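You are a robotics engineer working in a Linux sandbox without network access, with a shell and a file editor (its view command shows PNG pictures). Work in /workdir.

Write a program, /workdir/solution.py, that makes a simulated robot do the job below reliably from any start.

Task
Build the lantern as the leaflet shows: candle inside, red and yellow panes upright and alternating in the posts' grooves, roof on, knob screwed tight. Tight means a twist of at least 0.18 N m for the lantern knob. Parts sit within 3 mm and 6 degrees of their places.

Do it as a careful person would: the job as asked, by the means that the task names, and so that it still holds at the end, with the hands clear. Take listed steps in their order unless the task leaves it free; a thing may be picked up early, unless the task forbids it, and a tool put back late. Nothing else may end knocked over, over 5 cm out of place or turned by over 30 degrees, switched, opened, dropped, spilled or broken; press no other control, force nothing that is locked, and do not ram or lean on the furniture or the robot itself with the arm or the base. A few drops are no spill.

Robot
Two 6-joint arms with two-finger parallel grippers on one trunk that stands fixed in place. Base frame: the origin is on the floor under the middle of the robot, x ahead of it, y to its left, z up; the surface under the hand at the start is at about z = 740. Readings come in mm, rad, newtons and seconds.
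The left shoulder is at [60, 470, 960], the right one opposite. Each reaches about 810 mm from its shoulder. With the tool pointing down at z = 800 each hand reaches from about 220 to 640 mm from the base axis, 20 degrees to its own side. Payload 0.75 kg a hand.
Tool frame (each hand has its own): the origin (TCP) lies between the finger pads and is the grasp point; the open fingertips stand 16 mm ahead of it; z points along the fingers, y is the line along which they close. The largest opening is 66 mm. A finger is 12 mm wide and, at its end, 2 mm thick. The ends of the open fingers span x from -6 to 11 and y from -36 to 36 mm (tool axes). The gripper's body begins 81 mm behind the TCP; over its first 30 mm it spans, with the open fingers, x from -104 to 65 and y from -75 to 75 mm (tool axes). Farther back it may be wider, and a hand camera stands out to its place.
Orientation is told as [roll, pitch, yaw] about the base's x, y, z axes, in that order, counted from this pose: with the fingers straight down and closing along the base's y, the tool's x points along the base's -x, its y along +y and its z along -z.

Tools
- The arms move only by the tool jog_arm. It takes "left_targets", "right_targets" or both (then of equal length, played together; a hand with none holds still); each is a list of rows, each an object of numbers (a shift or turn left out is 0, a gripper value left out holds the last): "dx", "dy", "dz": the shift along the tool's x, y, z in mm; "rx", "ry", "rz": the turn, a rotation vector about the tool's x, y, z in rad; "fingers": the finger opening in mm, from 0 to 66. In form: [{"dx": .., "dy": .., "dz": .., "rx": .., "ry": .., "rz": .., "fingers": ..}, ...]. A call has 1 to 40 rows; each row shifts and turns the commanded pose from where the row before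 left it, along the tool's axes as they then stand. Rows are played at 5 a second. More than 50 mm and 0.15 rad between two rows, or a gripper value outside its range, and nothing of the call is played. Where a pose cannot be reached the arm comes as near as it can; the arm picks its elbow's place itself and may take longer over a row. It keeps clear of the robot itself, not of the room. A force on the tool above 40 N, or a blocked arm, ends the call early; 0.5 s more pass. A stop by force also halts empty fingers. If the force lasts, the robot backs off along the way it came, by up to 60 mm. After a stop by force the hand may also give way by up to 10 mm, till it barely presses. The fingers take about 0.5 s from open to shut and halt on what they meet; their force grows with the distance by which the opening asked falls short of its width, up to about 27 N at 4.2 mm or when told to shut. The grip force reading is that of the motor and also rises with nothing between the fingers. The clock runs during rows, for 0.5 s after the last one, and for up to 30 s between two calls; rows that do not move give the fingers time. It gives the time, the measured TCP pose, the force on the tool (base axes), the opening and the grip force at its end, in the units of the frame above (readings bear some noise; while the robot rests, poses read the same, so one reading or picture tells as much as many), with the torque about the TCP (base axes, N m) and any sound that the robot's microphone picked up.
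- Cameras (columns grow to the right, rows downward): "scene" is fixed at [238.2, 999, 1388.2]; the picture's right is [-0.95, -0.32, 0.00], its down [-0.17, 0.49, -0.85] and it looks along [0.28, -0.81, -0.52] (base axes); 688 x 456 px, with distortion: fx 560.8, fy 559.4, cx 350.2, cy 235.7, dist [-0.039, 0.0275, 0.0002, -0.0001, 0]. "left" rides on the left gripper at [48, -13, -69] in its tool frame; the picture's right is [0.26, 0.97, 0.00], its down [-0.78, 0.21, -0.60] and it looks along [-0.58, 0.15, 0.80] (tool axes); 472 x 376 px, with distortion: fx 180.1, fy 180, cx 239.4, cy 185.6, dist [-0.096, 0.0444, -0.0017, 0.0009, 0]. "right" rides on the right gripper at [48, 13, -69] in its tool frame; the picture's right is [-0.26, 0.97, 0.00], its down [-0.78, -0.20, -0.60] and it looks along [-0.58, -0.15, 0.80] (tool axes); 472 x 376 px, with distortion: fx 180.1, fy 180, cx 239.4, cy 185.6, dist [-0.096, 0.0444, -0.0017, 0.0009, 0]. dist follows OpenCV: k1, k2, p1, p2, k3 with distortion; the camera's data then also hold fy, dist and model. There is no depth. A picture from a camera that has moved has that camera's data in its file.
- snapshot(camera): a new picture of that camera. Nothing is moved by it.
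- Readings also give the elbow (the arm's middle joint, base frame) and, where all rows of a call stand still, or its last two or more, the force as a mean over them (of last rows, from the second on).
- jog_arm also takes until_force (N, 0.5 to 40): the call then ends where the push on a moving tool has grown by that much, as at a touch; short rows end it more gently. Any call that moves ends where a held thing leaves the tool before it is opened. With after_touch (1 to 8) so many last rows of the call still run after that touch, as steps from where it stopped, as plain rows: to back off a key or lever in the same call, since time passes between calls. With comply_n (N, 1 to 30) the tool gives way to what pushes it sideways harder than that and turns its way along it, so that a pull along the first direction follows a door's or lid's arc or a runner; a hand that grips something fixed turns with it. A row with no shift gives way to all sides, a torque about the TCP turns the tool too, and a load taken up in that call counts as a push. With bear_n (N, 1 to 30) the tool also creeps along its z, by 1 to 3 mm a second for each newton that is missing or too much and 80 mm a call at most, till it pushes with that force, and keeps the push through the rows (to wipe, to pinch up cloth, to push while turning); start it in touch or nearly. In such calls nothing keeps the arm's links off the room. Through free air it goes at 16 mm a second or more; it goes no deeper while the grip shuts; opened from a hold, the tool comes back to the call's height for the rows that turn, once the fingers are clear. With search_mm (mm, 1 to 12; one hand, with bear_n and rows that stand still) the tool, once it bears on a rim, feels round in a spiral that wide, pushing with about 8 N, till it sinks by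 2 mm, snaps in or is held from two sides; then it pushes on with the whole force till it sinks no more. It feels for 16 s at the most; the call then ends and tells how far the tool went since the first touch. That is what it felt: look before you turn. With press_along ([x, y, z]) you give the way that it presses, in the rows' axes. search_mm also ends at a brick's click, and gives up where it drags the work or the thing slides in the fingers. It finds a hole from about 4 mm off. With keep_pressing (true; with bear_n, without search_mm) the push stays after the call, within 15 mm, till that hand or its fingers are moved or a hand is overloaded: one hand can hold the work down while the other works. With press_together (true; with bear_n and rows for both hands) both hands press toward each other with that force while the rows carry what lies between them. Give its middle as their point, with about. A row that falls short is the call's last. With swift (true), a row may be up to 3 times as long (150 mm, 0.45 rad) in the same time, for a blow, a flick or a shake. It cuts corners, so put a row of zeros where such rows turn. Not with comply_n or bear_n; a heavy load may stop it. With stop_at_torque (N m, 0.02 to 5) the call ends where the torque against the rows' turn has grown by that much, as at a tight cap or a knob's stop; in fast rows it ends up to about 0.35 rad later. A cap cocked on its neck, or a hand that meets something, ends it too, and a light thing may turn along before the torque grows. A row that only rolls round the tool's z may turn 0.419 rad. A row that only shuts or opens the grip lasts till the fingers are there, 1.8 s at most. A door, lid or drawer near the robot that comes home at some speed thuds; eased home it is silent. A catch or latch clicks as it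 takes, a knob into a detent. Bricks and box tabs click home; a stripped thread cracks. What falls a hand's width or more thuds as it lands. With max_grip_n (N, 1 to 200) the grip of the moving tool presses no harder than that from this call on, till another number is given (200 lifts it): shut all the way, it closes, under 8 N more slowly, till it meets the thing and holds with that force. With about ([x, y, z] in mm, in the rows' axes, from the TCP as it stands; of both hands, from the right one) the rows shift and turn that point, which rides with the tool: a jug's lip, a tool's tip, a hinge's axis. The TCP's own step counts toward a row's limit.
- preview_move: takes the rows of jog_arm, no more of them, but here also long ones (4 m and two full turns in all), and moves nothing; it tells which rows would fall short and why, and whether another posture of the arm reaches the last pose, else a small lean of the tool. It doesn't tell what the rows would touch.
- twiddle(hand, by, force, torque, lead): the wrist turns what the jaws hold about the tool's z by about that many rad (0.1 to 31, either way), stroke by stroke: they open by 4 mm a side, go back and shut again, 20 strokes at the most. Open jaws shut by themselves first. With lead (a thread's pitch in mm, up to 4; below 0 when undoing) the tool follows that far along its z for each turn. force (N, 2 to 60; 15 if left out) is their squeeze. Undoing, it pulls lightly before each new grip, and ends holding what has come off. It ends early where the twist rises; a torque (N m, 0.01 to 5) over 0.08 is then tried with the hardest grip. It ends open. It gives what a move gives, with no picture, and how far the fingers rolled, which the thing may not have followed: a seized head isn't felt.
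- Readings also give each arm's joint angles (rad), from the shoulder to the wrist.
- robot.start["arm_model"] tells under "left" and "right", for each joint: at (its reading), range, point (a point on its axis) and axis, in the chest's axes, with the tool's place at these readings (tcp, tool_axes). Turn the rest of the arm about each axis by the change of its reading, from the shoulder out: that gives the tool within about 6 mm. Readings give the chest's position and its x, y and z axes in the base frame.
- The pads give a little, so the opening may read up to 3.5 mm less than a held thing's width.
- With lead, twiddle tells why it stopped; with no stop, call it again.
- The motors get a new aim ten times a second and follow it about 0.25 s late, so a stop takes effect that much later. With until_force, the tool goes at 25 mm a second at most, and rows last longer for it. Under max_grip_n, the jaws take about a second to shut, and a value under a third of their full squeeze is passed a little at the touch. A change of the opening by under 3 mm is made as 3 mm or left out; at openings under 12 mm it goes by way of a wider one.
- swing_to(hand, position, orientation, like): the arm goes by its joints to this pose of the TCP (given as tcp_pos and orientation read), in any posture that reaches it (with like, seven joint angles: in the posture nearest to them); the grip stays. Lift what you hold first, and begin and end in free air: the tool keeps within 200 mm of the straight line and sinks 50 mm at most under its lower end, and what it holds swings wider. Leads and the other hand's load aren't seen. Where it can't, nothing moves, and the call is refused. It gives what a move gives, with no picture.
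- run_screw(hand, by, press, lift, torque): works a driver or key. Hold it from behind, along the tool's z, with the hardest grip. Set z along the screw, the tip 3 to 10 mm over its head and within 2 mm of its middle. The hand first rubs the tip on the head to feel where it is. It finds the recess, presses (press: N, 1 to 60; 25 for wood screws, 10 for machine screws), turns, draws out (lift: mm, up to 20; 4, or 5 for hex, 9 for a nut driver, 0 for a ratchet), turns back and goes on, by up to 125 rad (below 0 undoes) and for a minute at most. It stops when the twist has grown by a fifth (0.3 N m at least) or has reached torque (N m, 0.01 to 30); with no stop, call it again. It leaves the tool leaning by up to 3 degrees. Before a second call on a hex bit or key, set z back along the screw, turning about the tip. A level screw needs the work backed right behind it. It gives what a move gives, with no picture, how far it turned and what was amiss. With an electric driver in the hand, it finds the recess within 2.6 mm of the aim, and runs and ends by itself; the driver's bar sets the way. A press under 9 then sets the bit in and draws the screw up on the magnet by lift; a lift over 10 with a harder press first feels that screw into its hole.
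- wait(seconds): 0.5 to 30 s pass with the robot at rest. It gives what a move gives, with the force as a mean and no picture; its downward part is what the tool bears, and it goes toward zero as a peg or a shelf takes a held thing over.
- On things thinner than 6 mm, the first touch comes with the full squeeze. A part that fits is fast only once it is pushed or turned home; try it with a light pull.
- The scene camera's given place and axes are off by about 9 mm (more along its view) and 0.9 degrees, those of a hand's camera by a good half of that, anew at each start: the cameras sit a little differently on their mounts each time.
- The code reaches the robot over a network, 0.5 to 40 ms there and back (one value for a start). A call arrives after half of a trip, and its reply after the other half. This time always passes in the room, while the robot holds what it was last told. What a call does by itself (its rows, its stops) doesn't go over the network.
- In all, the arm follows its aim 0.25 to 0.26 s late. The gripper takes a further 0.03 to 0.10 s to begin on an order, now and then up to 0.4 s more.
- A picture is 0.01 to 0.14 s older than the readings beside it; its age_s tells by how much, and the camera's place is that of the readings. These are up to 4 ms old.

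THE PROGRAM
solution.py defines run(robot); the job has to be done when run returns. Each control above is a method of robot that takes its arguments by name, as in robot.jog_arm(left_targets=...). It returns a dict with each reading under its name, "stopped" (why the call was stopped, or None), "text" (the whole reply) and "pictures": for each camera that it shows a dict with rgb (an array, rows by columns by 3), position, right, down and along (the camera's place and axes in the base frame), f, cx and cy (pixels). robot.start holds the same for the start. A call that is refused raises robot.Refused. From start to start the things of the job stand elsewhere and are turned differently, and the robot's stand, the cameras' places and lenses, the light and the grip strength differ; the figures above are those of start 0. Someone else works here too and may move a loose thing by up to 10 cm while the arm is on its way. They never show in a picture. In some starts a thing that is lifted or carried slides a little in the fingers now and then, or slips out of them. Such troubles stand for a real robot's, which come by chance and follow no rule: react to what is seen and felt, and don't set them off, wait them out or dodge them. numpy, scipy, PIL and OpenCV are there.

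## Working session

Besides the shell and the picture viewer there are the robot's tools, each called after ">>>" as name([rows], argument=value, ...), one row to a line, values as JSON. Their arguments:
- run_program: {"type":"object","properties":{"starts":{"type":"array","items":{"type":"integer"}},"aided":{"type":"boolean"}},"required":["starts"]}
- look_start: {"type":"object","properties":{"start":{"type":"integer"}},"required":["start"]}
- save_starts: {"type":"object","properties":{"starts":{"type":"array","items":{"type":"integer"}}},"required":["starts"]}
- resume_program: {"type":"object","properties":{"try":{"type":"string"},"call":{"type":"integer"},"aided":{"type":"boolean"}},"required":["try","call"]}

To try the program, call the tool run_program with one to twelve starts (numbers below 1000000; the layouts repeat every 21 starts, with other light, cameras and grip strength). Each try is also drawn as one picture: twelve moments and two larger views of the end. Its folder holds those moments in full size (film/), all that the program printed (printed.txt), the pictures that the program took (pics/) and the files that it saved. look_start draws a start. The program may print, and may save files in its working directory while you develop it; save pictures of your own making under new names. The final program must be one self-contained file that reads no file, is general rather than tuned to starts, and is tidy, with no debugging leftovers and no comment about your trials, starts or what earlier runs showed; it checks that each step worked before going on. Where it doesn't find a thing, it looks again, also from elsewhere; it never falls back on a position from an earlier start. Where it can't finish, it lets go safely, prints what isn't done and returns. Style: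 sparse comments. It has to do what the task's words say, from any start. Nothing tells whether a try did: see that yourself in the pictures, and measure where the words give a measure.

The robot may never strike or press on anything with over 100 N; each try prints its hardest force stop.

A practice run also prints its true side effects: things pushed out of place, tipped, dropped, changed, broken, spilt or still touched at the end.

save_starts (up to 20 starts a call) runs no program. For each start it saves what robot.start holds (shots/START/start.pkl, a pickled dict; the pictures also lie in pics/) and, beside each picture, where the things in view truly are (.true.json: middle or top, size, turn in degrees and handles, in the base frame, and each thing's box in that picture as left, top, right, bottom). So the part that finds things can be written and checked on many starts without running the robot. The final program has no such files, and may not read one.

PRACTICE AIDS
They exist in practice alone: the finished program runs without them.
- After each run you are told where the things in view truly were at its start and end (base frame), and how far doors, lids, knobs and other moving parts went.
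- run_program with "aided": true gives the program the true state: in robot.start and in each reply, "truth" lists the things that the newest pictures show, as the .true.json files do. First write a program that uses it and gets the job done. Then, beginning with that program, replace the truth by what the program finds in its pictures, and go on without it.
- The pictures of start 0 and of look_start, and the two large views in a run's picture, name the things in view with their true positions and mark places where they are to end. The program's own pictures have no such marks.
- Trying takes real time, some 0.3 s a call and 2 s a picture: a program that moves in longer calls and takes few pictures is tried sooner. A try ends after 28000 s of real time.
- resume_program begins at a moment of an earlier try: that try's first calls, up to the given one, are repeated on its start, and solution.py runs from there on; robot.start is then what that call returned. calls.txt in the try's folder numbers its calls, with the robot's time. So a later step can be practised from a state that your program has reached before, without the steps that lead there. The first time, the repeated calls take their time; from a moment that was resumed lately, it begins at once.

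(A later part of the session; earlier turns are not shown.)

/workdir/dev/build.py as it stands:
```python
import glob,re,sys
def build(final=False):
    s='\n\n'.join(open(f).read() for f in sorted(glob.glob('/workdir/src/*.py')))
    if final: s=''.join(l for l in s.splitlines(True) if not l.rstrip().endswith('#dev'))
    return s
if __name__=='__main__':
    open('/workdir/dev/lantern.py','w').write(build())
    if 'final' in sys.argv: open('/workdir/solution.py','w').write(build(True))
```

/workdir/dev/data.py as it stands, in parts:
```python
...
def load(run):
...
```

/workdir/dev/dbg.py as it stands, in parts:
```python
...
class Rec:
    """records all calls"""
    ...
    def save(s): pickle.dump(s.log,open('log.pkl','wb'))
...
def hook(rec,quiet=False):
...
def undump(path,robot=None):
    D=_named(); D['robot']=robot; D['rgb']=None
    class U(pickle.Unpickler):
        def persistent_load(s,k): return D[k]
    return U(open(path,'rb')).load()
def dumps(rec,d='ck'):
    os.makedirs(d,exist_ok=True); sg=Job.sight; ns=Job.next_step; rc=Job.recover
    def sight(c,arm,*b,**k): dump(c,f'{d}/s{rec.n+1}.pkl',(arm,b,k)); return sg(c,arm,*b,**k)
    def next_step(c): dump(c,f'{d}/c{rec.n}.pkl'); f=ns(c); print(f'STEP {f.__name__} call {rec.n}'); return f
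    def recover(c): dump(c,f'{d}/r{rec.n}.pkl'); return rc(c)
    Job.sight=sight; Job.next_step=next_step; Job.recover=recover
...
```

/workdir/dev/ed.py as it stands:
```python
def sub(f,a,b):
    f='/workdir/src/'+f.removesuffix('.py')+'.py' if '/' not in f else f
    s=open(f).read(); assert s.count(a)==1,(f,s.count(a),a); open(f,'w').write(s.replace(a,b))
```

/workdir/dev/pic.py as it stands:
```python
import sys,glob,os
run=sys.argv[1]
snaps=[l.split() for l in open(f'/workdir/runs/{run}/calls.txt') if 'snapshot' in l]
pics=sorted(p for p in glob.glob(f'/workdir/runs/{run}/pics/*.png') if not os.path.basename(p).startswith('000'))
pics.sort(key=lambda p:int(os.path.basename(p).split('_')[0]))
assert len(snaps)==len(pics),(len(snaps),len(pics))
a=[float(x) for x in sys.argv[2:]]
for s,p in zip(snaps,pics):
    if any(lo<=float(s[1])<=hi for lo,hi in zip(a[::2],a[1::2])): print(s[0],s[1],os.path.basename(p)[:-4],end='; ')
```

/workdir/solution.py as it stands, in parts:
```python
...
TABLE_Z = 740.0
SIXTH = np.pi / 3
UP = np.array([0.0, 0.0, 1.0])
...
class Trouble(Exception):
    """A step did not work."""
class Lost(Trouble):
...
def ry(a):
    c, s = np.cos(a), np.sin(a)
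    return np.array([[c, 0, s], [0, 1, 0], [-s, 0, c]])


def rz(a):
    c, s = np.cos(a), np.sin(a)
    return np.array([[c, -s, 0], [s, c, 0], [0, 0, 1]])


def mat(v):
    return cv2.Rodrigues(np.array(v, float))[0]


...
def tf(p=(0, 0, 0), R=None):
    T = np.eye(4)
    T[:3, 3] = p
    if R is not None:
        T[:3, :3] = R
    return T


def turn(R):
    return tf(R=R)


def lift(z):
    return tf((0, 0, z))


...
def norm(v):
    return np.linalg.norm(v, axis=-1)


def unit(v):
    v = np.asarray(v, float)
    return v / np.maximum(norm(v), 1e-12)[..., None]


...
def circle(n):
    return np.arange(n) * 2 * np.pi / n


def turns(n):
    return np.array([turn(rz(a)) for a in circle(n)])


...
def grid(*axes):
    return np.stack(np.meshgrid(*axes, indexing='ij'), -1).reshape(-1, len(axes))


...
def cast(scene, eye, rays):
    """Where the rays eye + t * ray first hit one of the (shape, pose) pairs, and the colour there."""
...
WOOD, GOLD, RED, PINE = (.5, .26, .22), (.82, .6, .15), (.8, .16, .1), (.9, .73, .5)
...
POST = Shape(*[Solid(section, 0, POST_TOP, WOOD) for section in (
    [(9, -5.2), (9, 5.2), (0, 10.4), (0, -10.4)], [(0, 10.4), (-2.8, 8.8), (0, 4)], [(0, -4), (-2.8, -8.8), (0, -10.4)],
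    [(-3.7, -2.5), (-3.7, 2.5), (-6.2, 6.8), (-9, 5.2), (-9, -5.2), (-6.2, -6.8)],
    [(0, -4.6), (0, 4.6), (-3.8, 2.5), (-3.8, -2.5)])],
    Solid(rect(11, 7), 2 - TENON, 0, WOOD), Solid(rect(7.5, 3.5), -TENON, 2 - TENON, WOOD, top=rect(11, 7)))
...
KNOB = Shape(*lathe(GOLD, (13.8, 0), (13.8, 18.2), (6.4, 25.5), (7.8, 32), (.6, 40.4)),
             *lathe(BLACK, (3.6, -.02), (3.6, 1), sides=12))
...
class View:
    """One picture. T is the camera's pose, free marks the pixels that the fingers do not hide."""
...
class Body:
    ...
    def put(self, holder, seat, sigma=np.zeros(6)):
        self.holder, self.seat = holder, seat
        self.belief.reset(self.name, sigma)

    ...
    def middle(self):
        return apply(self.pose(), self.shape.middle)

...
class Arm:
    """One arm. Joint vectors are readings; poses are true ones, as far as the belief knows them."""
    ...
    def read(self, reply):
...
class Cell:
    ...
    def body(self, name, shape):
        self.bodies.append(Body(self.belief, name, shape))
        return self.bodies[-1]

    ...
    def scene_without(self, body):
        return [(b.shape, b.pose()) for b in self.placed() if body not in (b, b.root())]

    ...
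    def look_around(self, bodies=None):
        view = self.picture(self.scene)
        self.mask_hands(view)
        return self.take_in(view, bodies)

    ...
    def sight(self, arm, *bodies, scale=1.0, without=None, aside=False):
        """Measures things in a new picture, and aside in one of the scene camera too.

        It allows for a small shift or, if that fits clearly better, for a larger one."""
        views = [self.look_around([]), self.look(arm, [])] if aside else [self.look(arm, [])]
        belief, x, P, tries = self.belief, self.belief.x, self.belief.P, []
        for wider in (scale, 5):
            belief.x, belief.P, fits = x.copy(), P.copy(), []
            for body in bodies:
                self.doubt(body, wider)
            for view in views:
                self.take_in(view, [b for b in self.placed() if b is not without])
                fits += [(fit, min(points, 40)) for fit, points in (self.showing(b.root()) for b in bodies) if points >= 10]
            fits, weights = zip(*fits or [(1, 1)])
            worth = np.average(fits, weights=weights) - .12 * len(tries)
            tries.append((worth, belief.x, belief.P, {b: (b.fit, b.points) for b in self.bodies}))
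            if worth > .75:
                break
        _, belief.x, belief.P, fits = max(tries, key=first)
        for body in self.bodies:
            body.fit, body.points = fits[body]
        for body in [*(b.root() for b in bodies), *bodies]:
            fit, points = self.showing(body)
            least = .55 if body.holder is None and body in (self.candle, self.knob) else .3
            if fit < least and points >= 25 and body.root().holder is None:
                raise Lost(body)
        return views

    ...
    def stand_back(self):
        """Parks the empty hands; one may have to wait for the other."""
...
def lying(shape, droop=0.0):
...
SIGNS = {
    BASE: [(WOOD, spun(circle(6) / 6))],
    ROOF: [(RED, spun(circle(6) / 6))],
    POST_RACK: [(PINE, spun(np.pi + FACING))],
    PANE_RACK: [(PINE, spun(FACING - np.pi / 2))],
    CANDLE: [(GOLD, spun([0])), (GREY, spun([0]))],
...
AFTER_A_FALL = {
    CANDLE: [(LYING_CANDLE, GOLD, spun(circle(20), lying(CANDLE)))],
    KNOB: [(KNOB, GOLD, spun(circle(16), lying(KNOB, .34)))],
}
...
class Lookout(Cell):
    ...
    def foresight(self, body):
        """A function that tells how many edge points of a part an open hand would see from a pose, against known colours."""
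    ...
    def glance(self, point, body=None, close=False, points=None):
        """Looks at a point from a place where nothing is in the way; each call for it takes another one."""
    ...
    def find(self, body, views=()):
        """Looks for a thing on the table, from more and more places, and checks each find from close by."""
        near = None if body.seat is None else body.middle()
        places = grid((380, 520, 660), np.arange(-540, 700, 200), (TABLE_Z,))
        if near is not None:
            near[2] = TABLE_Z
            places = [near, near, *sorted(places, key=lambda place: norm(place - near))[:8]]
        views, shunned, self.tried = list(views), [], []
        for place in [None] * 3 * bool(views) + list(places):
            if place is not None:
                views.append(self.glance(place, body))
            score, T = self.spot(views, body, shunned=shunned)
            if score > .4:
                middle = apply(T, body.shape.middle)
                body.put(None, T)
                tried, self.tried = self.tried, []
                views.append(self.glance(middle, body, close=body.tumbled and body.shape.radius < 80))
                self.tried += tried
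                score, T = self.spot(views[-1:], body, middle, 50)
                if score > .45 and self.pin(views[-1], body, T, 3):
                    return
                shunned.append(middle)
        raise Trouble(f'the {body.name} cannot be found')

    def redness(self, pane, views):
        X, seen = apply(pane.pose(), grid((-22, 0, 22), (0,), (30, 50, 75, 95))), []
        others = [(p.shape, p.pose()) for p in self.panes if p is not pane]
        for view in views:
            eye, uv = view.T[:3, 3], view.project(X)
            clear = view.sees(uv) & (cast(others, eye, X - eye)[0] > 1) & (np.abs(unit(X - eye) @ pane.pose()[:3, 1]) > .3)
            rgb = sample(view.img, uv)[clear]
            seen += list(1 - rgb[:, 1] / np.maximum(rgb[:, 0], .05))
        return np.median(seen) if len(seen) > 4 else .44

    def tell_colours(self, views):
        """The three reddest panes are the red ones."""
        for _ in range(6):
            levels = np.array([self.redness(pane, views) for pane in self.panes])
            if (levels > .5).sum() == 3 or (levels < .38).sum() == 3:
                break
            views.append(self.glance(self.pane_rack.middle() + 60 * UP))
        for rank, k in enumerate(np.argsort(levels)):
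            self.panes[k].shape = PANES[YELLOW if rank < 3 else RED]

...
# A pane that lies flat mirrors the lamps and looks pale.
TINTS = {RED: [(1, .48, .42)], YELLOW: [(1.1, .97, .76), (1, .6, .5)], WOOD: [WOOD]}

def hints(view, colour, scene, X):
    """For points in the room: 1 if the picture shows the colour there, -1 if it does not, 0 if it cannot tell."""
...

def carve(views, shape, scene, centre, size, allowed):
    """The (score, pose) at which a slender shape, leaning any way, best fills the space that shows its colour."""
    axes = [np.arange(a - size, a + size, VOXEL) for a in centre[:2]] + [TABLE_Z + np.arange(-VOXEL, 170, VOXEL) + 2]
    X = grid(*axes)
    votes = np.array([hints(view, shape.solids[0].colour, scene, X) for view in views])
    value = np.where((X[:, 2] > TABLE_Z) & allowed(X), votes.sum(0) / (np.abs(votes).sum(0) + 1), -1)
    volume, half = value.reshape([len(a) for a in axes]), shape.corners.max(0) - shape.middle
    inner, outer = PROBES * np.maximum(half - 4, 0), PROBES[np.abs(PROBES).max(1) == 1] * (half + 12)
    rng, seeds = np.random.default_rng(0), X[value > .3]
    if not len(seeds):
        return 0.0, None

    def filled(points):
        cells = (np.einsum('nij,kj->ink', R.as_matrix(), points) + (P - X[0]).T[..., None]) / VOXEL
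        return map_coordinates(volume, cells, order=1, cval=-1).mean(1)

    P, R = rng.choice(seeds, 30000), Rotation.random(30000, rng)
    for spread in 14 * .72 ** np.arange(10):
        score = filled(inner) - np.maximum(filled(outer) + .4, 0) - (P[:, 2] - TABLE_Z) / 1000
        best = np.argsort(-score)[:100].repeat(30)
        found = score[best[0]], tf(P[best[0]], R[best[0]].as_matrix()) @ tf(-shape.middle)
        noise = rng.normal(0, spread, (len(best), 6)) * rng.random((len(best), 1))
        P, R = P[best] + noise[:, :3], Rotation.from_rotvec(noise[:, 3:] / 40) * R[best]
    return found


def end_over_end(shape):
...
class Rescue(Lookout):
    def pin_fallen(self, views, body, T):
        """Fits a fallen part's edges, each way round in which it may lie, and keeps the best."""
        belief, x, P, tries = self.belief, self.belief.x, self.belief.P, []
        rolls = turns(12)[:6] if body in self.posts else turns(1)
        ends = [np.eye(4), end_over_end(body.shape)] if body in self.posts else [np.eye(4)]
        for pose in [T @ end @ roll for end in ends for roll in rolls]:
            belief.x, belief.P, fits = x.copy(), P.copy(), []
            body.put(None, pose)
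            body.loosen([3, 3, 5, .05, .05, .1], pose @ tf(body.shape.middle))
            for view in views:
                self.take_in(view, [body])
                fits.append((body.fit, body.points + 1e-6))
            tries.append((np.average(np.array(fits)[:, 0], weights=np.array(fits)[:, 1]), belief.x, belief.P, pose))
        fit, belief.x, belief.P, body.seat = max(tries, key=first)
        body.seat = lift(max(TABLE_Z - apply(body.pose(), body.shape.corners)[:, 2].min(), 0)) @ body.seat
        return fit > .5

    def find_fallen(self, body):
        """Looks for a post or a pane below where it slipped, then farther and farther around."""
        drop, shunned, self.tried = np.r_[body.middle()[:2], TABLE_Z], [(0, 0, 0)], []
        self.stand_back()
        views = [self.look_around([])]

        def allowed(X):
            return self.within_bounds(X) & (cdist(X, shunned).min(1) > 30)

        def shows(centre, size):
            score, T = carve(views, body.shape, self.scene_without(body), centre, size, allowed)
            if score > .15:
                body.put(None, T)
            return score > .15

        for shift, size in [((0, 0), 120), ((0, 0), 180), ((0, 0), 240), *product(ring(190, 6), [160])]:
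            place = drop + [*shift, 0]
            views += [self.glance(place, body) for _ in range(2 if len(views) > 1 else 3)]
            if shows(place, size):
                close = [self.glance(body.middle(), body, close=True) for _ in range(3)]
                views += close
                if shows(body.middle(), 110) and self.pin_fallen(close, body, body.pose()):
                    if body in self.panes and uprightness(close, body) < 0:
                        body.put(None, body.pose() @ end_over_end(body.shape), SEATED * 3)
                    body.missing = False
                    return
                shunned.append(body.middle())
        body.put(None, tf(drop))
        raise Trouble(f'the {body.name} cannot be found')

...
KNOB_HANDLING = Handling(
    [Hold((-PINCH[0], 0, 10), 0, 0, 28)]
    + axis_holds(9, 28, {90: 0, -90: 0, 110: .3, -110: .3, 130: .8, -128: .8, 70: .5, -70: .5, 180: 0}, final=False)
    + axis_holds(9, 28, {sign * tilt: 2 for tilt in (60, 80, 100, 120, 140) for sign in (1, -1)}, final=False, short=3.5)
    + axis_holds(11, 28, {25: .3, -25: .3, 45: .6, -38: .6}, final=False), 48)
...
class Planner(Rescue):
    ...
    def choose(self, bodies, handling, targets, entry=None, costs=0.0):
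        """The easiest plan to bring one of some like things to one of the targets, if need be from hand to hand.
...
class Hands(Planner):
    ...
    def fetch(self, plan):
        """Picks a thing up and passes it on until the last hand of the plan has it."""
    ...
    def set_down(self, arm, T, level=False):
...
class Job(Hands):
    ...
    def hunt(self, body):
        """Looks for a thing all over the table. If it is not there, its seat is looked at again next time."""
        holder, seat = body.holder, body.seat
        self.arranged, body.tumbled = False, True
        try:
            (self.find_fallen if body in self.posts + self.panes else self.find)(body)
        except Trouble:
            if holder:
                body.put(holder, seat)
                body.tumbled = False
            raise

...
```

```bash
cd /workdir/dev; python3 - <<'E'
from ed import *
sub('f_finds',"WOOD: [WOOD]}","WOOD: [WOOD], GOLD: [GOLD]}")
sub('f_finds','''    def pin_fallen(self, views, body, T):
        """Fits a fallen part's edges, each way round in which it may lie, and keeps the best."""
        belief, x, P, tries = self.belief, self.belief.x, self.belief.P, []
        rolls = turns(12)[:6] if body in self.posts else turns(1)
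        ends = [np.eye(4), end_over_end(body.shape)] if body in self.posts else [np.eye(4)]
        for pose in [T @ end @ roll for end in ends for roll in rolls]:
''','''    def pin_fallen(self, views, body, poses):
        """Fits a fallen part's edges, from each pose in which it may lie, and keeps the best."""
        belief, x, P, tries = self.belief, self.belief.x, self.belief.P, []
        for pose in poses:
''')
sub('f_finds','''        views = [self.look_around([])]

''','''        views = [self.look_around([])]
        ways = np.vstack([turns(12)[:6], end_over_end(POST) @ turns(12)[:6]]) if body in self.posts else turns(1)

''')
sub('f_finds',"self.pin_fallen(close, body, body.pose()):","self.pin_fallen(close, body, body.pose() @ ways):")
sub('f_finds','''        raise Trouble(f'the {body.name} cannot be found')
''','''        raise Trouble(f'the {body.name} cannot be found')

    def find_knob_on(self, thing):
        knob, seat, scene, self.tried = self.knob, self.knob.pose(), self.scene_without(self.knob), []
        eye, rays = thing.middle() + 3000 * UP, grid(*[np.arange(-140, 141, 4)] * 2, (-3000,))
        X = eye + rays * np.minimum(cast(scene, eye, rays)[0], 2)[:, None] + 13 * UP
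        on_top = X[:, 2] > TABLE_Z
        views = [self.glance(np.median(X[on_top], 0), knob) for _ in range(4)]
        heat = cv2.blur(np.where(on_top, consensus(views, GOLD, scene, X), 0).reshape(71, 71), (5, 5))
        print('    perch', thing.name, heat.max().round(2), X[heat.argmax()].round())  #dev
        if heat.max() < .2:
            return False
        middle, *beside = X[heat.argmax() - [0, 71, 1]]
        normal = unit(np.cross(*beside - middle))
        ground = tf(middle, mat(np.cross(UP, normal) * (normal[2] > .8))) @ lift(-13)
        views = [self.glance(middle, knob, close=True) for _ in range(3)]
        knob.missing = not self.pin_fallen(views, knob, ground @ (SIGNS[KNOB][0][-1] + AFTER_A_FALL[KNOB][0][-1]))
        if knob.missing:
            knob.put(None, seat)
        return not knob.missing
''')
sub('f_finds','''def carve(''','''def consensus(views, colour, scene, X):
    votes = np.array([hints(view, colour, scene, X) for view in views])
    return votes.sum(0) / (np.abs(votes).sum(0) + 1)


def carve(''')
sub('f_finds','''    votes = np.array([hints(view, shape.solids[0].colour, scene, X) for view in views])
    value = np.where((X[:, 2] > TABLE_Z) & allowed(X), votes.sum(0) / (np.abs(votes).sum(0) + 1), -1)
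''','''    value = np.where((X[:, 2] > TABLE_Z) & allowed(X), consensus(views, shape.solids[0].colour, scene, X), -1)
''')
sub('i_job','''        self.arranged, body.tumbled = False, True
        try:
''','''        self.arranged, body.tumbled = False, True
        self.mishaps[body.name] += 1
        try:
            for thing in (self.roof, self.pane_rack, self.post_rack, self.base) if body is self.knob else ():
                near = norm((thing.middle() - body.middle())[:2]) < 130 * self.mishaps[body.name]
                if thing.holder is None and near and self.find_knob_on(thing):
                    return
''')
E
python3 build.py; cat > resume.py <<'E'
import os; os.environ['OMP_NUM_THREADS']=os.environ['OPENBLAS_NUM_THREADS']='1'
import sys,shutil; sys.path.insert(0,'/workdir/dev')
from dbg import *
CKS={203:'064_start203/ck/r487.pkl',204:'064_start204/ck/c485.pkl'}
def run(robot):
    CK=CKS[int(os.getcwd().split('start')[-1].split('_')[0])]
    rec=Rec(robot); hook(rec,True); dumps(rec); out=sys.stdout; sys.stdout=open('out.txt','w',buffering=1); Arm.laden=False
    c=undump('/workdir/runs/'+CK,rec)[0]; un=Job.undone; ins=Job.insert; done=[]
    c.overview=View(pickle.load(open('/workdir/runs/'+CK.split('/')[0]+'/log.pkl','rb'))[0][2]['pictures']['scene'])
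    def insert(c,*a): ins(c,*a); done.append(1)
    Job.insert=insert
    Job.undone=lambda s: un(s) if not done and rec.n<200 else []
    try:
        if '/r' in CK:
            with suppress(Trouble): c.recover()
        c.build()
    except Exception as e:
        import traceback; print('EXC',traceback.format_exc())
    finally: rec.save(); sys.stdout=out
E
ls ../runs/064_start203/ck/r487.pkl ../runs/064_start204/ck/c485.pkl; ls -d ../runs/059* ../runs/060*; cp resume.py ../solution.py
```

```text
../runs/064_start203/ck/r487.pkl
../runs/064_start204/ck/c485.pkl
../runs/059_start92
../runs/060_start92
```

>>> resume_program(try="064_start203", call=487, aided=true)

```text
start 203: the program ran to its end; ended at 1221 s after 94 calls; force stops 0; side effects: none; picture: runs/065_start203/film.png
truly, at the start (base frame, mm): lantern base middle [633.0, 238.0, 840.0], turned -119.0 degrees; battery candle middle [435.0, 282.0, 775.0], turned -15.0 degrees; lantern post middle [390.0, 462.0, 811.0], turned -177.0 degrees; lantern post middle [393.0, 407.0, 811.0], turned -177.0 degrees; lantern post middle [396.0, 352.0, 811.0], turned -177.0 degrees; lantern post middle [440.0, 465.0, 811.0], turned -177.0 degrees; lantern post middle [443.0, 410.0, 811.0], turned -177.0 degrees; lantern post middle [446.0, 355.0, 811.0], turned -177.0 degrees; yellow lantern pane middle [382.0, 28.0, 802.0], turned -93.0 degrees; red lantern pane middle [377.0, -65.0, 802.0], turned -93.0 degrees; yellow lantern pane middle [372.0, -158.0, 802.0], turned -93.0 degrees; red lantern pane middle [446.0, 25.0, 802.0], turned -93.0 degrees; yellow lantern pane middle [441.0, -68.0, 802.0], turned -93.0 degrees; red lantern pane middle [436.0, -161.0, 802.0], turned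 -93.0 degrees; lantern roof middle [640.0, 579.0, 768.0], turned 90.0 degrees; lantern knob middle [607.0, -119.0, 754.0], turned 20.0 degrees
truly, at the end (base frame, mm): lantern base middle [420.0, 624.0, 840.0], turned 151.0 degrees; lantern post middle [358.0, 659.0, 817.0], turned 151.0 degrees; lantern post middle [419.0, 696.0, 817.0], turned 92.0 degrees; lantern post middle [358.0, 587.0, 817.0], turned -149.0 degrees; red lantern pane middle [389.0, 678.0, 824.0], turned -149.0 degrees; yellow lantern pane middle [358.0, 623.0, 824.0], turned -89.0 degrees; lantern roof middle [421.0, 624.0, 900.0], turned 91.0 degrees; lantern knob middle [420.0, 624.0, 954.0], turned 28.0 degrees; post holder middle [417.0, 408.0, 752.0], turned -87.0 degrees; red red date dish middle [471.0, -786.0, 762.0], turned 2.0 degrees
```

```bash
cd /workdir; d=$(ls -d runs/* | tail -1); echo $d; cut -c1-230 $d/out.txt | head -60
```

```text
runs/065_start203
    perch base 0.69 [434. 586. 913.]
    pinned knob [0.42 0.35 0.35 0.27 0.35 0.38 0.25 0.36 0.38 0.39 0.38 0.31 0.44 0.32 0.33 0.36 0.38 0.24 0.29 0.32 0.39 0.34 0.35 0.41 0.39 0.4  0.34 0.38 0.33 0.25 0.31 0.32 0.41]
    spot knob 0.00@[453. 492.] 0.00@[437. 474.] 0.00@[430. 494.]
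    spot knob 0.00@[454. 489.] 0.00@[437. 474.] 0.00@[441. 489.]
    spot knob 0.00@[454. 488.] 0.00@[438. 473.] 0.00@[441. 488.]
    spot knob 0.00@[453. 492.] 0.00@[438. 474.] 0.00@[441. 488.]
    spot knob 0.29@[878. 824.] 0.25@[864. 260.] 0.24@[862. 822.]
    spot knob 0.30@[876. 824.] 0.24@[863. 260.] 0.23@[860. 821.]
    spot knob 0.26@[863. 260.] 0.21@[856. 258.] 0.19@[860. 264.]
    spot knob 0.22@[842. 206.] 0.21@[845. 216.] 0.19@[851. 207.]
    spot knob 0.13@[826. 247.] 0.11@[837. 260.] 0.10@[830. 252.]
    spot knob 0.22@[822. 236.] 0.13@[858. 222.] 0.12@[841. 220.]
    watch base:0.91/384 knob:0.93/33 post r:1.00/121 pane r:0.99/79 []
STEP mount_knob call 36
fetch knob 1.5 l0 [422. 628. 934.]
    sight ['knob'] 1.0 [0.14]
    sight ['knob'] 5 [0.15]
  TROUBLE 38 the knob is not where it was @mount_knob/mount/fit/fetch/take/sight/sight
    perch post rack 0.02 [  339.   668. -2236.]
    perch base 0.7 [430. 585. 913.]
    pinned knob [0.55 0.41 0.31 0.28 0.34 0.27 0.36 0.38 0.39 0.3  0.32 0.3  0.36 0.43 0.31 0.35 0.4  0.38 0.36 0.4  0.34 0.38 0.43 0.38 0.36 0.39 0.31 0.38 0.34 0.37 0.29 0.35 0.33]
    watch base:0.92/391 knob:0.89/44 post r:0.99/54 pane r:0.99/149 []
STEP mount_knob call 63
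fetch knob 3.1 l0 [422. 628. 934.]
    sight ['knob'] 1.0 [0.69]
    sight ['knob'] 5 [0.67]
    sight ['knob'] 1.0 [0.61]
    sight ['knob'] 5 [0.6]
   shut n=70 t=1186 err=[-0.3 -0.3  1.5] w=27.5
   over [0. 0.] t=1195 tip=[-1.2  1.7 10.4] rot=[0.2 0.  0.2] Fz=-0.4 inhand=[-2.3  0.1  1.8  0.1 -0.4  0.2] fit=0.79/79
   over [0. 0.] t=1197 tip=[ 0.6 -0.1 12.8] rot=[ 0.  -0.  -0.2] Fz=3.9 inhand=[-2.5  0.1  2.2  0.3 -0.5  0.2] fit=0.73/79
   tried    t=1203 tip=[ 0.1 -0.1  4.4] rot=[ 0.1 -0.4 -0.9] Fz=10.1
    sight ['base', 'knob'] 1 [0.95 0.98 0.64]
   over [0. 0.] t=1208 tip=[-0.   1.3 12.1] rot=[ 0.4  0.6 -0.2] Fz=0.7 inhand=[-2.8 -0.1  2.6  0.8  5.8 -0.1] fit=0.64/92
    sight ['base', 'knob'] 0.1 [0.94 0.99 0.7 ]
   over [0. 0.] t=1210 tip=[ 0.4  1.1 12.4] rot=[0.2 0.3 0.1] Fz=3.2 inhand=[-2.8 -0.1  2.6  0.6  6.5 -0.2] fit=0.70/86
   tried    t=1217 tip=[-0.2 -0.4  1.5] rot=[ 0.2 -0.4 -1.4] Fz=6.1
   home     t=1218 tip=[ 0.3 -0.3  1.3] rot=[ 0.1 -0.7 -0.7] Fz=11.8
   seated knob [-3.2 -0.7  3.9] 0.76/109
```

```bash
cd /workdir; ls runs/065_start203/ov | head -20; python3 dev/pic.py 065_start203 0 1065; cd runs/065_start203; python3 - <<'E'
import glob,os
p=sorted(glob.glob('pics/*.png')); print(p[:12])
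E
```

```text
0003_left.jpg
0005_left.jpg
0007_left.jpg
0009_left.jpg
0011_left.jpg
0013_left.jpg
0015_left.jpg
0017_left.jpg
0019_left.jpg
0021_left.jpg
0023_left.jpg
0025_left.jpg
0027_left.jpg
0029_left.jpg
0031_left.jpg
0033_left.jpg
0035_left.jpg
0036_scene.jpg
0038_left.jpg
0041_left.jpg
['pics/535_left.png', 'pics/538_left.png', 'pics/540_left.png', 'pics/542_left.png', 'pics/544_left.png', 'pics/547_left.png', 'pics/549_left.png', 'pics/551_left.png', 'pics/553_left.png', 'pics/555_left.png', 'pics/557_left.png', 'pics/559_left.png']Traceback (most recent call last):
  File "/workdir/dev/pic.py", line 6, in <module>
    assert len(snaps)==len(pics),(len(snaps),len(pics))
           ^^^^^^^^^^^^^^^^^^^^^
AssertionError: (194, 41)
```

```bash
cd /workdir/runs/065_start203; ls ov | sed -n 20,42p | tr '\n' ' '; python3 - <<'E'
import cv2,numpy as np,glob
a=[cv2.imread(f'pics/{n}_left.png') for n in (544,547,549)]
o=sorted(glob.glob('ov/*left.jpg'))
b=[cv2.resize(cv2.imread(f),(472,376),interpolation=cv2.INTER_AREA) for f in o if 57<=int(f[3:7])<=62]
c=[cv2.imread(f)[250:626,470:942] for f in o if 63<=int(f[3:7])<=68]
c+=[c[0]*0]*(3-len(c))
cv2.imwrite('/workdir/tmp/m.png',np.vstack([np.hstack(a),np.hstack(b[:3]),np.hstack(c)]))
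E
```

```text
0041_left.jpg 0043_left.jpg 0045_left.jpg 0047_left.jpg 0049_left.jpg 0051_left.jpg 0053_left.jpg 0055_left.jpg 0057_left.jpg 0059_left.jpg 0061_left.jpg 0063_scene.jpg 0065_left.jpg 0067_left.jpg 0073_left.jpg 0075_left.jpg 0083_left.jpg 0083_scene.jpg 0086_left.jpg 0086_scene.jpg 0094_left.jpg 
```

View /workdir/tmp/m.png

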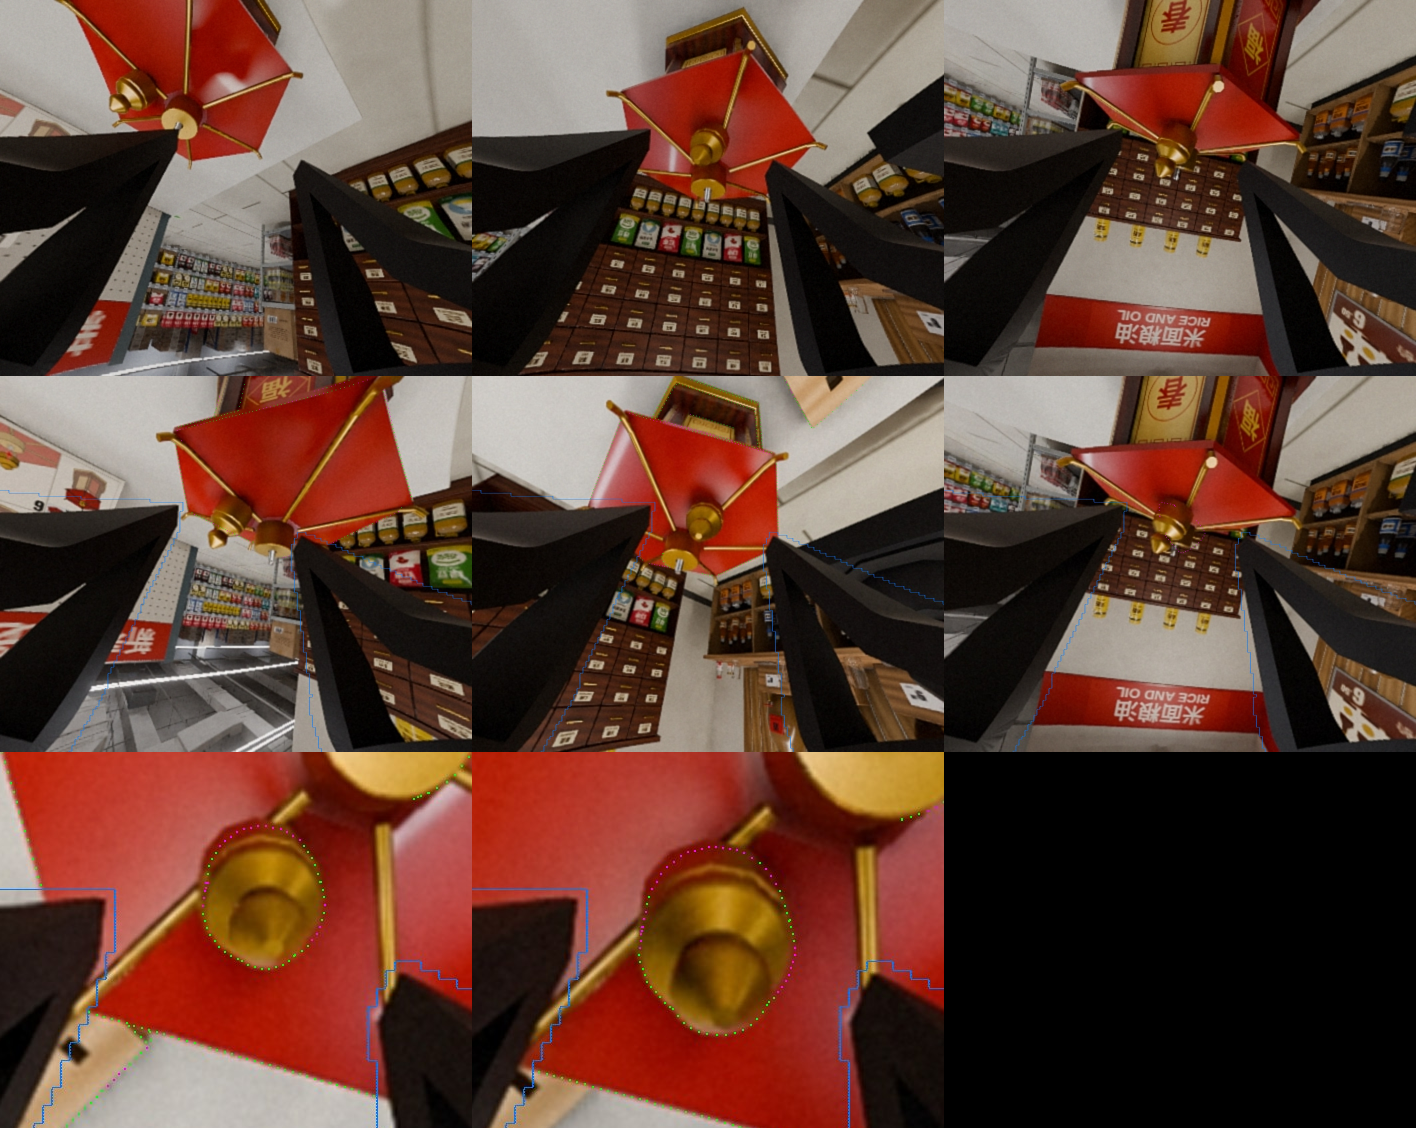

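```bash
cd /workdir/dev; python3 - <<'E'
from ed import *
sub('f_finds','''        knob, seat, scene, self.tried = self.knob, self.knob.pose(), self.scene_without(self.knob), []
''','''        knob, scene, self.tried = self.knob, self.scene_without(self.knob), []
''')
sub('f_finds','''        views = [self.glance(middle, knob, close=True) for _ in range(3)]
        knob.missing = not self.pin_fallen(views, knob, ground @ (SIGNS[KNOB][0][-1] + AFTER_A_FALL[KNOB][0][-1]))
        if knob.missing:
            knob.put(None, seat)
        return not knob.missing
''','''        knob.put(None, ground)
        self.tried = []
        views = [self.glance(middle, knob, points=self.foresight(knob)) for _ in range(3)]
        self.pin_fallen(views, knob, ground @ (SIGNS[KNOB][0][-1] + AFTER_A_FALL[KNOB][0][-1]))
        knob.missing = False
        return True
''')
sub('f_finds',"if heat.max() < .2:","if heat.max() < .25:")
sub('f_cell',"least = .55 if body.holder is None and body in (self.candle, self.knob) else .3","least = .55 if body.holder is None and body in (self.candle, self.knob) and body.middle()[2] < TABLE_Z + 50 else .3")
E
python3 build.py; cp resume.py ../solution.py; cat lint.py
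```

```text
import ast,builtins,symtable,sys,re,collections
src=open('/workdir/solution.py').read()
top=symtable.symtable(src,'s','exec')
defined={s.get_name() for s in top.get_symbols() if s.is_assigned() or s.is_imported() or s.is_namespace()}
def walk(t):
    for s in t.get_symbols():
        if s.is_referenced() and (s.is_global() or t is top) and s.get_name() not in defined and not hasattr(builtins,s.get_name()):
            print('undefined',s.get_name(),'in',t.get_name())
    for c in t.get_children(): walk(c)
walk(top)
tree=ast.parse(src)
words=collections.Counter(re.findall(r'[A-Za-z_]\w*',src))
for n in ast.walk(tree):
    if isinstance(n,(ast.FunctionDef,ast.ClassDef)) and words[n.name]<2 and n.name!='run': print('unused def',n.name)
for d in defined:
    if words[d]<2 and d!='run': print('unused',d)
attrs={n.attr for n in ast.walk(tree) if isinstance(n,ast.Attribute) and isinstance(n.ctx,ast.Store)}|{n.name for n in ast.walk(tree) if isinstance(n,(ast.FunctionDef,))}|{n.id for n in ast.walk(tree) if isinstance(n,ast.Name) and isinstance(n.ctx,ast.Store)}
for n in ast.walk(tree):
    if isinstance(n,ast.Attribute) and isinstance(n.value,ast.Name) and n.value.id in('self','arm','job','body') and n.attr not in attrs: print('attr?',n.value.id,n.attr,n.lineno)
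print('long',[i+1 for i,l in enumerate(src.splitlines()) if len(l)>135])
```

>>> resume_program(try="064_start204", call=485, aided=true)

```text
start 204: the program ran to its end; ended at 1051 s after 58 calls; force stops 0; side effects: none; picture: runs/066_start204/film.png
truly, at the start (base frame, mm): lantern base middle [526.0, 251.0, 840.0], turned 168.0 degrees; battery candle middle [633.0, 12.0, 775.0], turned 110.0 degrees; lantern post middle [373.0, 536.0, 811.0], turned 173.0 degrees; lantern post middle [366.0, 482.0, 811.0], turned 173.0 degrees; lantern post middle [358.0, 427.0, 811.0], turned 173.0 degrees; lantern post middle [422.0, 530.0, 811.0], turned 173.0 degrees; lantern post middle [415.0, 475.0, 811.0], turned 173.0 degrees; lantern post middle [408.0, 421.0, 811.0], turned 173.0 degrees; yellow lantern pane middle [416.0, 25.0, 802.0], turned -71.0 degrees; red lantern pane middle [447.0, -62.0, 802.0], turned -71.0 degrees; yellow lantern pane middle [478.0, -150.0, 802.0], turned -71.0 degrees; red lantern pane middle [477.0, 46.0, 802.0], turned -71.0 degrees; yellow lantern pane middle [507.0, -41.0, 802.0], turned -71.0 degrees; red lantern pane middle [538.0, -129.0, 802.0], turned -71.0 degrees; lantern roof middle [579.0, 497.0, 768.0], turned 85.0 degrees; lantern knob middle [384.0, -241.0, 754.0], turned -83.0 degrees
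truly, at the end (base frame, mm): lantern base middle [462.0, 258.0, 840.0], turned 149.0 degrees; lantern post middle [461.0, 186.0, 817.0], turned -91.0 degrees; lantern post middle [401.0, 295.0, 817.0], turned 150.0 degrees; lantern post middle [399.0, 223.0, 817.0], turned -151.0 degrees; yellow lantern pane middle [430.0, 205.0, 824.0], turned -32.0 degrees; red lantern pane middle [400.0, 259.0, 824.0], turned 89.0 degrees; lantern roof middle [462.0, 258.0, 900.0], turned 29.0 degrees; lantern knob middle [462.0, 258.0, 954.0], turned -142.0 degrees; post holder middle [390.0, 478.0, 752.0], turned -97.0 degrees; pane holder middle [479.0, -51.0, 751.0], turned -71.0 degrees; leaflet middle [838.0, 346.0, 873.0], turned -98.0 degrees; red red date dish middle [471.0, -786.0, 762.0], turned 2.0 degrees
```

```bash
cd /workdir; d=$(ls -d runs/* | tail -1); echo $d; cut -c1-230 $d/out.txt | head -60
```

```text
runs/066_start204
    watch base:0.90/462 post r:0.98/106 pane r:0.94/177 ['knob:0.08/25']
STEP tighten call 1
    perch base 0.0 [  181.   -21. -2147.]
    spot knob 0.73@[507. 379.] 0.51@[516. 378.] 0.50@[517. 385.]
    spot knob 0.72@[507. 380.] 0.47@[506. 393.] 0.46@[505. 392.]
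  TROUBLE 24 the knob has come off the rod @tighten/grip_knob
    watch base:0.94/451 knob:0.00/0 post r:0.98/106 pane r:0.95/177 []
STEP mount_knob call 26
fetch knob 1.0 l-25 [566. 450. 740.]
   shut n=33 t=1014 err=[-0.9  0.9  2.2] w=27.8
    watch base:0.94/461 knob:1.00/20 post r:0.98/106 pane r:0.95/177 []
STEP mount_knob call 41
fetch knob 0.0 l0 [460. 259. 934.]
   shut n=47 t=1033 err=[0.1 0.3 0.4] w=27.5
   over [0. 0.] t=1043 tip=[ 0.8 -1.1 13. ] rot=[ 0.  -0.1 -0.3] Fz=2.3 inhand=[-0.6  0.1  1.   0.1  1.2  0.1] fit=0.79/76
   over [0. 0.] t=1045 tip=[ 0.2  0.1 13.6] rot=[ 0.  -0.1 -0.2] Fz=1.7 inhand=[-0.6  0.1  1.2  0.2  0.7  0.3] fit=0.78/77
   tried    t=1047 tip=[-0.3  0.1  2. ] rot=[ 0.  -0.4  0.3] Fz=4.8
   home     t=1048 tip=[0.1 0.3 1.9] rot=[ 0.1 -0.6  0.1] Fz=10.4
   seated knob [-1.3  0.1  2.7] 0.90/101
```

```bash
cd /workdir/dev; python3 - <<'E'
s=open('resume.py').read()
s=s.replace("    try:\n        if '/r'","""    mk=Job.mount_knob; todo=['pane','post','roof','roof2']
    def mount_knob(c):
        if not todo: return mk(c)
        near(rec,c,c.knob); print('   axis',c.knob.pose()[:3,2]); w=todo.pop(0); H=KNOB_HANDLING
        if w=='pane': F=[c.pane_rack.pose()@tf((x,0,21))@turn(rz(a))@lying(KNOB) for x in (60,100) for a in circle(8)]
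        elif w=='post': F=[c.post_rack.pose()@tf((0,y,23)) for y in (-28,28)]
        else: F=[c.roof.pose()@turn(rz(SIXTH/2+k))@tf((58,0,24),ry(.33))@turn(rz(a))@lying(KNOB) for k in circle(6) for a in ((np.pi,) if w=='roof' else (0,))]
        plan=c.choose([c.knob],H,np.concatenate([T@H.spins[::2] for T in F])); print('  SABOTAGE',w,plan and plan.cost)
        if plan:
            arm=c.fetch(plan); c.set_down(arm,plan.target); c.stand_back(); c.knob.put(None,tf((*c.knob.middle()[:2]+[20,10],TABLE_Z))); c.mishaps['knob']=0; raise Lost(c.knob)
    Job.mount_knob=mount_knob
    try:
        if '/r'""").replace('rec.n<200','rec.n<400')
open('resume2.py','w').write(s)
E
cp resume2.py ../solution.py
```

```text
(no output)
```

>>> resume_program(try="064_start204", call=485, aided=true)

```text
start 204: the program ran to its end; ended at 981 s after 18 calls; force stops 0; side effects: none; picture: runs/067_start204/film.png
truly, at the start (base frame, mm): lantern base middle [526.0, 251.0, 840.0], turned 168.0 degrees; battery candle middle [633.0, 12.0, 775.0], turned 110.0 degrees; lantern post middle [373.0, 536.0, 811.0], turned 173.0 degrees; lantern post middle [366.0, 482.0, 811.0], turned 173.0 degrees; lantern post middle [358.0, 427.0, 811.0], turned 173.0 degrees; lantern post middle [422.0, 530.0, 811.0], turned 173.0 degrees; lantern post middle [415.0, 475.0, 811.0], turned 173.0 degrees; lantern post middle [408.0, 421.0, 811.0], turned 173.0 degrees; yellow lantern pane middle [416.0, 25.0, 802.0], turned -71.0 degrees; red lantern pane middle [447.0, -62.0, 802.0], turned -71.0 degrees; yellow lantern pane middle [478.0, -150.0, 802.0], turned -71.0 degrees; red lantern pane middle [477.0, 46.0, 802.0], turned -71.0 degrees; yellow lantern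 pane middle [507.0, -41.0, 802.0], turned -71.0 degrees; red lantern pane middle [538.0, -129.0, 802.0], turned -71.0 degrees; lantern roof middle [579.0, 497.0, 768.0], turned 85.0 degrees; lantern knob middle [384.0, -241.0, 754.0], turned -83.0 degrees
truly, at the end (base frame, mm): lantern base middle [462.0, 258.0, 840.0], turned 149.0 degrees; lantern post middle [461.0, 186.0, 817.0], turned -91.0 degrees; lantern post middle [401.0, 295.0, 817.0], turned 150.0 degrees; lantern post middle [399.0, 224.0, 817.0], turned -151.0 degrees; yellow lantern pane middle [430.0, 205.0, 824.0], turned -32.0 degrees; red lantern pane middle [400.0, 260.0, 824.0], turned 89.0 degrees; lantern roof middle [463.0, 258.0, 900.0], turned 29.0 degrees; lantern knob middle [495.0, 342.0, 905.0], turned -164.0 degrees; post holder middle [390.0, 478.0, 752.0], turned -97.0 degrees; red red date dish middle [471.0, -786.0, 762.0], turned 2.0 degrees; pane holder middle [479.0, -51.0, 751.0], turned -71.0 degrees
```

```bash
cd /workdir; d=$(ls -d runs/* | tail -1); echo $d; grep -v "watch\|STEP\|shut" $d/out.txt | cut -c1-200 | head -90
```

```text
runs/067_start204
    perch base 0.51 [489. 338. 901.]
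EXC Traceback (most recent call last):
  File "solution.py", line 27, in run
    c.build()
    ~~~~~~~^^
  File "/workdir/dev/lantern.py", line 2598, in build
    self.next_step()()
    ~~~~~~~~~~~~~~~~^^
  File "/workdir/dev/lantern.py", line 2494, in tighten
    frictions.append(self.grip_knob(arm, 0 if snug else -2.65))
                     ~~~~~~~~~~~~~~^^^^^^^^^^^^^^^^^^^^^^^^^^^
  File "/workdir/dev/lantern.py", line 2475, in grip_knob
    self.hunt(knob)
    ~~~~~~~~~^^^^^^
  File "/workdir/dev/lantern.py", line 2563, in hunt
    if thing.holder is None and near and self.find_knob_on(thing):
                                         ~~~~~~~~~~~~~~~~~^^^^^^^
  File "/workdir/dev/lantern.py", line 1765, in find_knob_on
    views = [self.glance(middle, knob, points=self.foresight(knob)) for _ in range(3)]
                                              ~~~~~~~~~~~~~~^^^^^^
  File "/workdir/dev/lantern.py", line 1465, in foresight
    views = {arm: View(self.robot.start['pictures'][arm.name]) for arm in self.arms}
                       ~~~~~~~~~~~~~~~~~~~~~~~~~~~~^^^^^^^^^^
KeyError: 'left'
```

```bash
cd /workdir/dev; sed -i "s|    c.overview=View(pickle.load(\(.*\))\[0\]\[2\]\['pictures'\]\['scene'\])|    rec.start=pickle.load(\1)[0][2]; c.overview=View(rec.start['pictures']['scene'])|" resume.py resume2.py; grep -n "rec.start" resume2.py; cp resume2.py ../solution.py
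```

```text
9:    rec.start=pickle.load(open('/workdir/runs/'+CK.split('/')[0]+'/log.pkl','rb'))[0][2]; c.overview=View(rec.start['pictures']['scene'])
```

>>> resume_program(try="064_start204", call=485, aided=true)

```text
start 204: the program ran to its end; ended at 1876 s after 423 calls; force stops 0; side effects: none; picture: runs/068_start204/film.png
truly, at the start (base frame, mm): lantern base middle [526.0, 251.0, 840.0], turned 168.0 degrees; battery candle middle [633.0, 12.0, 775.0], turned 110.0 degrees; lantern post middle [373.0, 536.0, 811.0], turned 173.0 degrees; lantern post middle [366.0, 482.0, 811.0], turned 173.0 degrees; lantern post middle [358.0, 427.0, 811.0], turned 173.0 degrees; lantern post middle [422.0, 530.0, 811.0], turned 173.0 degrees; lantern post middle [415.0, 475.0, 811.0], turned 173.0 degrees; lantern post middle [408.0, 421.0, 811.0], turned 173.0 degrees; yellow lantern pane middle [416.0, 25.0, 802.0], turned -71.0 degrees; red lantern pane middle [447.0, -62.0, 802.0], turned -71.0 degrees; yellow lantern pane middle [478.0, -150.0, 802.0], turned -71.0 degrees; red lantern pane middle [477.0, 46.0, 802.0], turned -71.0 degrees; yellow lantern pane middle [507.0, -41.0, 802.0], turned -71.0 degrees; red lantern pane middle [538.0, -129.0, 802.0], turned -71.0 degrees; lantern roof middle [579.0, 497.0, 768.0], turned 85.0 degrees; lantern knob middle [384.0, -241.0, 754.0], turned -83.0 degrees
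truly, at the end (base frame, mm): lantern base middle [462.0, 258.0, 840.0], turned 149.0 degrees; lantern post middle [461.0, 186.0, 817.0], turned -91.0 degrees; lantern post middle [401.0, 295.0, 817.0], turned 150.0 degrees; lantern post middle [399.0, 224.0, 817.0], turned -150.0 degrees; yellow lantern pane middle [430.0, 205.0, 824.0], turned -32.0 degrees; red lantern pane middle [400.0, 259.0, 824.0], turned 89.0 degrees; lantern roof middle [462.0, 258.0, 900.0], turned 29.0 degrees; lantern knob middle [508.0, -147.0, 777.0], turned 19.0 degrees; pane holder middle [479.0, -51.0, 751.0], turned -71.0 degrees; leaflet middle [838.0, 346.0, 873.0], turned -98.0 degrees
```

```bash
cd /workdir; d=$(ls -d runs/* | tail -1); echo $d; grep -v "watch\|STEP\|shut" $d/out.txt | cut -c1-200 | head -90
```

```text
runs/068_start204
    perch base 0.6 [481. 314. 909.]
    pinned knob [0.73 0.41 0.3  0.4  0.39 0.34 0.44 0.34 0.4  0.32 0.39 0.36 0.34 0.34 0.38 0.4  0.4  0.39 0.41 0.42 0.36 0.35 0.3  0.45 0.44 0.43 0.31 0.41 0.22 0.43 0.42 0.41 0.35]
  TROUBLE 27 the knob has come off the rod @tighten/grip_knob
   TRUE knob [([484.0, 315.0, 915.0], -121.0, 18)] est [481.9 316.  916. ] 1
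   axis [0.18 0.28 0.94]
  SABOTAGE pane 6.294306230565027
fetch knob 6.3 l25>r-128 [ 517. -165.  775.]
    sight ['knob'] 1.0 [0.49]
    sight ['knob'] 5 [0.5]
    sight ['knob'] 1.0 [0.63]
    sight ['knob'] 5 [0.63]
  TROUBLE 57 the knob is not where it was @mount_knob
    perch pane rack 0.0 [  199.  -331. -2237.]
   REACH 67 chest axes: [[1.0, 0.0, 0.0], [0.0, 1.0, 0.0], [0.0, 0.0, 1.0]]
  TROUBLE 67 the right arm was stopped: out of reach @recover/recover/hunt/find/glance/go/moved
    perch pane rack 0.0 [  199.  -331. -2237.]
    spot knob 
    spot knob 
    spot knob 0.06@[799. 330.] 0.05@[799. 324.] 0.04@[798. 332.]
    spot knob 0.06@[798. 328.] 0.05@[798. 323.] 0.04@[796. 333.]
    spot knob 0.06@[798. 327.] 0.04@[796. 321.] 0.04@[797. 333.]
    spot knob 0.15@[513. 199.] 0.14@[547. 193.] 0.13@[558. 203.]
    spot knob 0.23@[784. 374.] 0.20@[784. 370.] 0.20@[787. 375.]
    spot knob 0.24@[785. 376.] 0.22@[779. 370.] 0.22@[785. 371.]
    spot knob 0.23@[785. 374.] 0.21@[782. 366.] 0.20@[780. 368.]
    spot knob 0.24@[786. 377.] 0.22@[784. 371.] 0.20@[788. 376.]
  TROUBLE 98 the knob cannot be found @recover/recover/hunt/find
    perch pane rack 0.0 [  199.  -331. -2237.]
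   REACH 108 chest axes: [[1.0, 0.0, 0.0], [0.0, 1.0, 0.0], [0.0, 0.0, 1.0]]
  TROUBLE 108 the right arm was stopped: out of reach @recover/recover/hunt/find/glance/go/moved
    perch pane rack 0.0 [  199.  -331. -2237.]
    perch base 0.0 [  181.   -21. -2147.]
    spot knob 
    spot knob 
    spot knob 
    spot knob 
    spot knob 
    spot knob 0.33@[394. 119.] 0.31@[399. 119.] 0.26@[400. 125.]
    spot knob 0.33@[394. 119.] 0.31@[398. 121.] 0.26@[400. 125.]
    spot knob 0.33@[394. 119.] 0.31@[398. 121.] 0.26@[400. 125.]
    spot knob 0.33@[394. 119.] 0.31@[399. 120.] 0.25@[390.  99.]
    spot knob 0.24@[785. 376.] 0.19@[784. 370.] 0.18@[783. 371.]
  TROUBLE 148 the knob cannot be found @recover/recover/hunt/find
    perch pane rack 0.0 [  199.  -331. -2237.]
    perch post rack 0.0 [  108.   200. -2236.]
    perch base 0.0 [  181.   -21. -2147.]
    spot knob 
    spot knob 
    spot knob 
    spot knob 
    spot knob 
    spot knob 0.17@[298. 684.] 0.14@[293. 696.] 0.13@[278. 688.]
    spot knob 0.17@[298. 684.] 0.14@[293. 696.] 0.13@[278. 688.]
    spot knob 0.26@[789. 291.] 0.26@[788. 293.] 0.21@[281. 684.]
    spot knob 0.27@[789. 291.] 0.26@[788. 293.] 0.19@[790. 166.]
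    spot knob 0.26@[788. 294.] 0.26@[789. 290.] 0.18@[788. 166.]
  TROUBLE 193 the knob cannot be found @recover/recover/hunt/find
    perch pane rack 0.0 [  199.  -331. -2237.]
    perch post rack 0.0 [  108.   200. -2236.]
    perch base 0.0 [  181.   -21. -2147.]
    spot knob 
    spot knob 
    spot knob 
    spot knob 
    spot knob 
    spot knob 0.14@[555. 209.] 0.13@[559. 205.] 0.13@[570. 193.]
    spot knob 0.26@[784. 378.] 0.23@[781. 369.] 0.22@[782. 369.]
    spot knob 0.26@[784. 378.] 0.23@[781. 369.] 0.22@[782. 369.]
    spot knob 0.23@[786. 379.] 0.23@[782. 369.] 0.20@[785. 370.]
    spot knob 0.25@[786. 377.] 0.23@[780. 368.] 0.22@[785. 378.]
  TROUBLE 239 the knob cannot be found @recover/recover/hunt/find
    perch pane rack 0.0 [  199.  -331. -2237.]
    perch post rack 0.01 [  516.   248. -2236.]
    perch base 0.0 [  181.   -21. -2147.]
    spot knob 
    spot knob 
    spot knob 
    spot knob 
    spot knob 
    spot knob 0.15@[565. 210.] 0.15@[559. 206.] 0.14@[555. 209.]
    spot knob 0.18@[785. 376.] 0.16@[785. 374.] 0.15@[565. 210.]
    spot knob 0.18@[785. 376.] 0.16@[785. 374.] 0.14@[783. 368.]
    spot knob 0.18@[785. 375.] 0.14@[517. 201.] 0.14@[782. 367.]
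    spot knob 0.14@[785. 375.] 0.13@[525. 204.] 0.13@[784. 374.]
  TROUBLE 285 the knob cannot be found @recover/recover/hunt/find
    perch pane rack 0.0 [  199.  -331. -2237.]
    perch post rack 0.01 [  516.   248. -2236.]
    perch base 0.0 [  181.   -21. -2147.]
    spot knob 
    spot knob 
```

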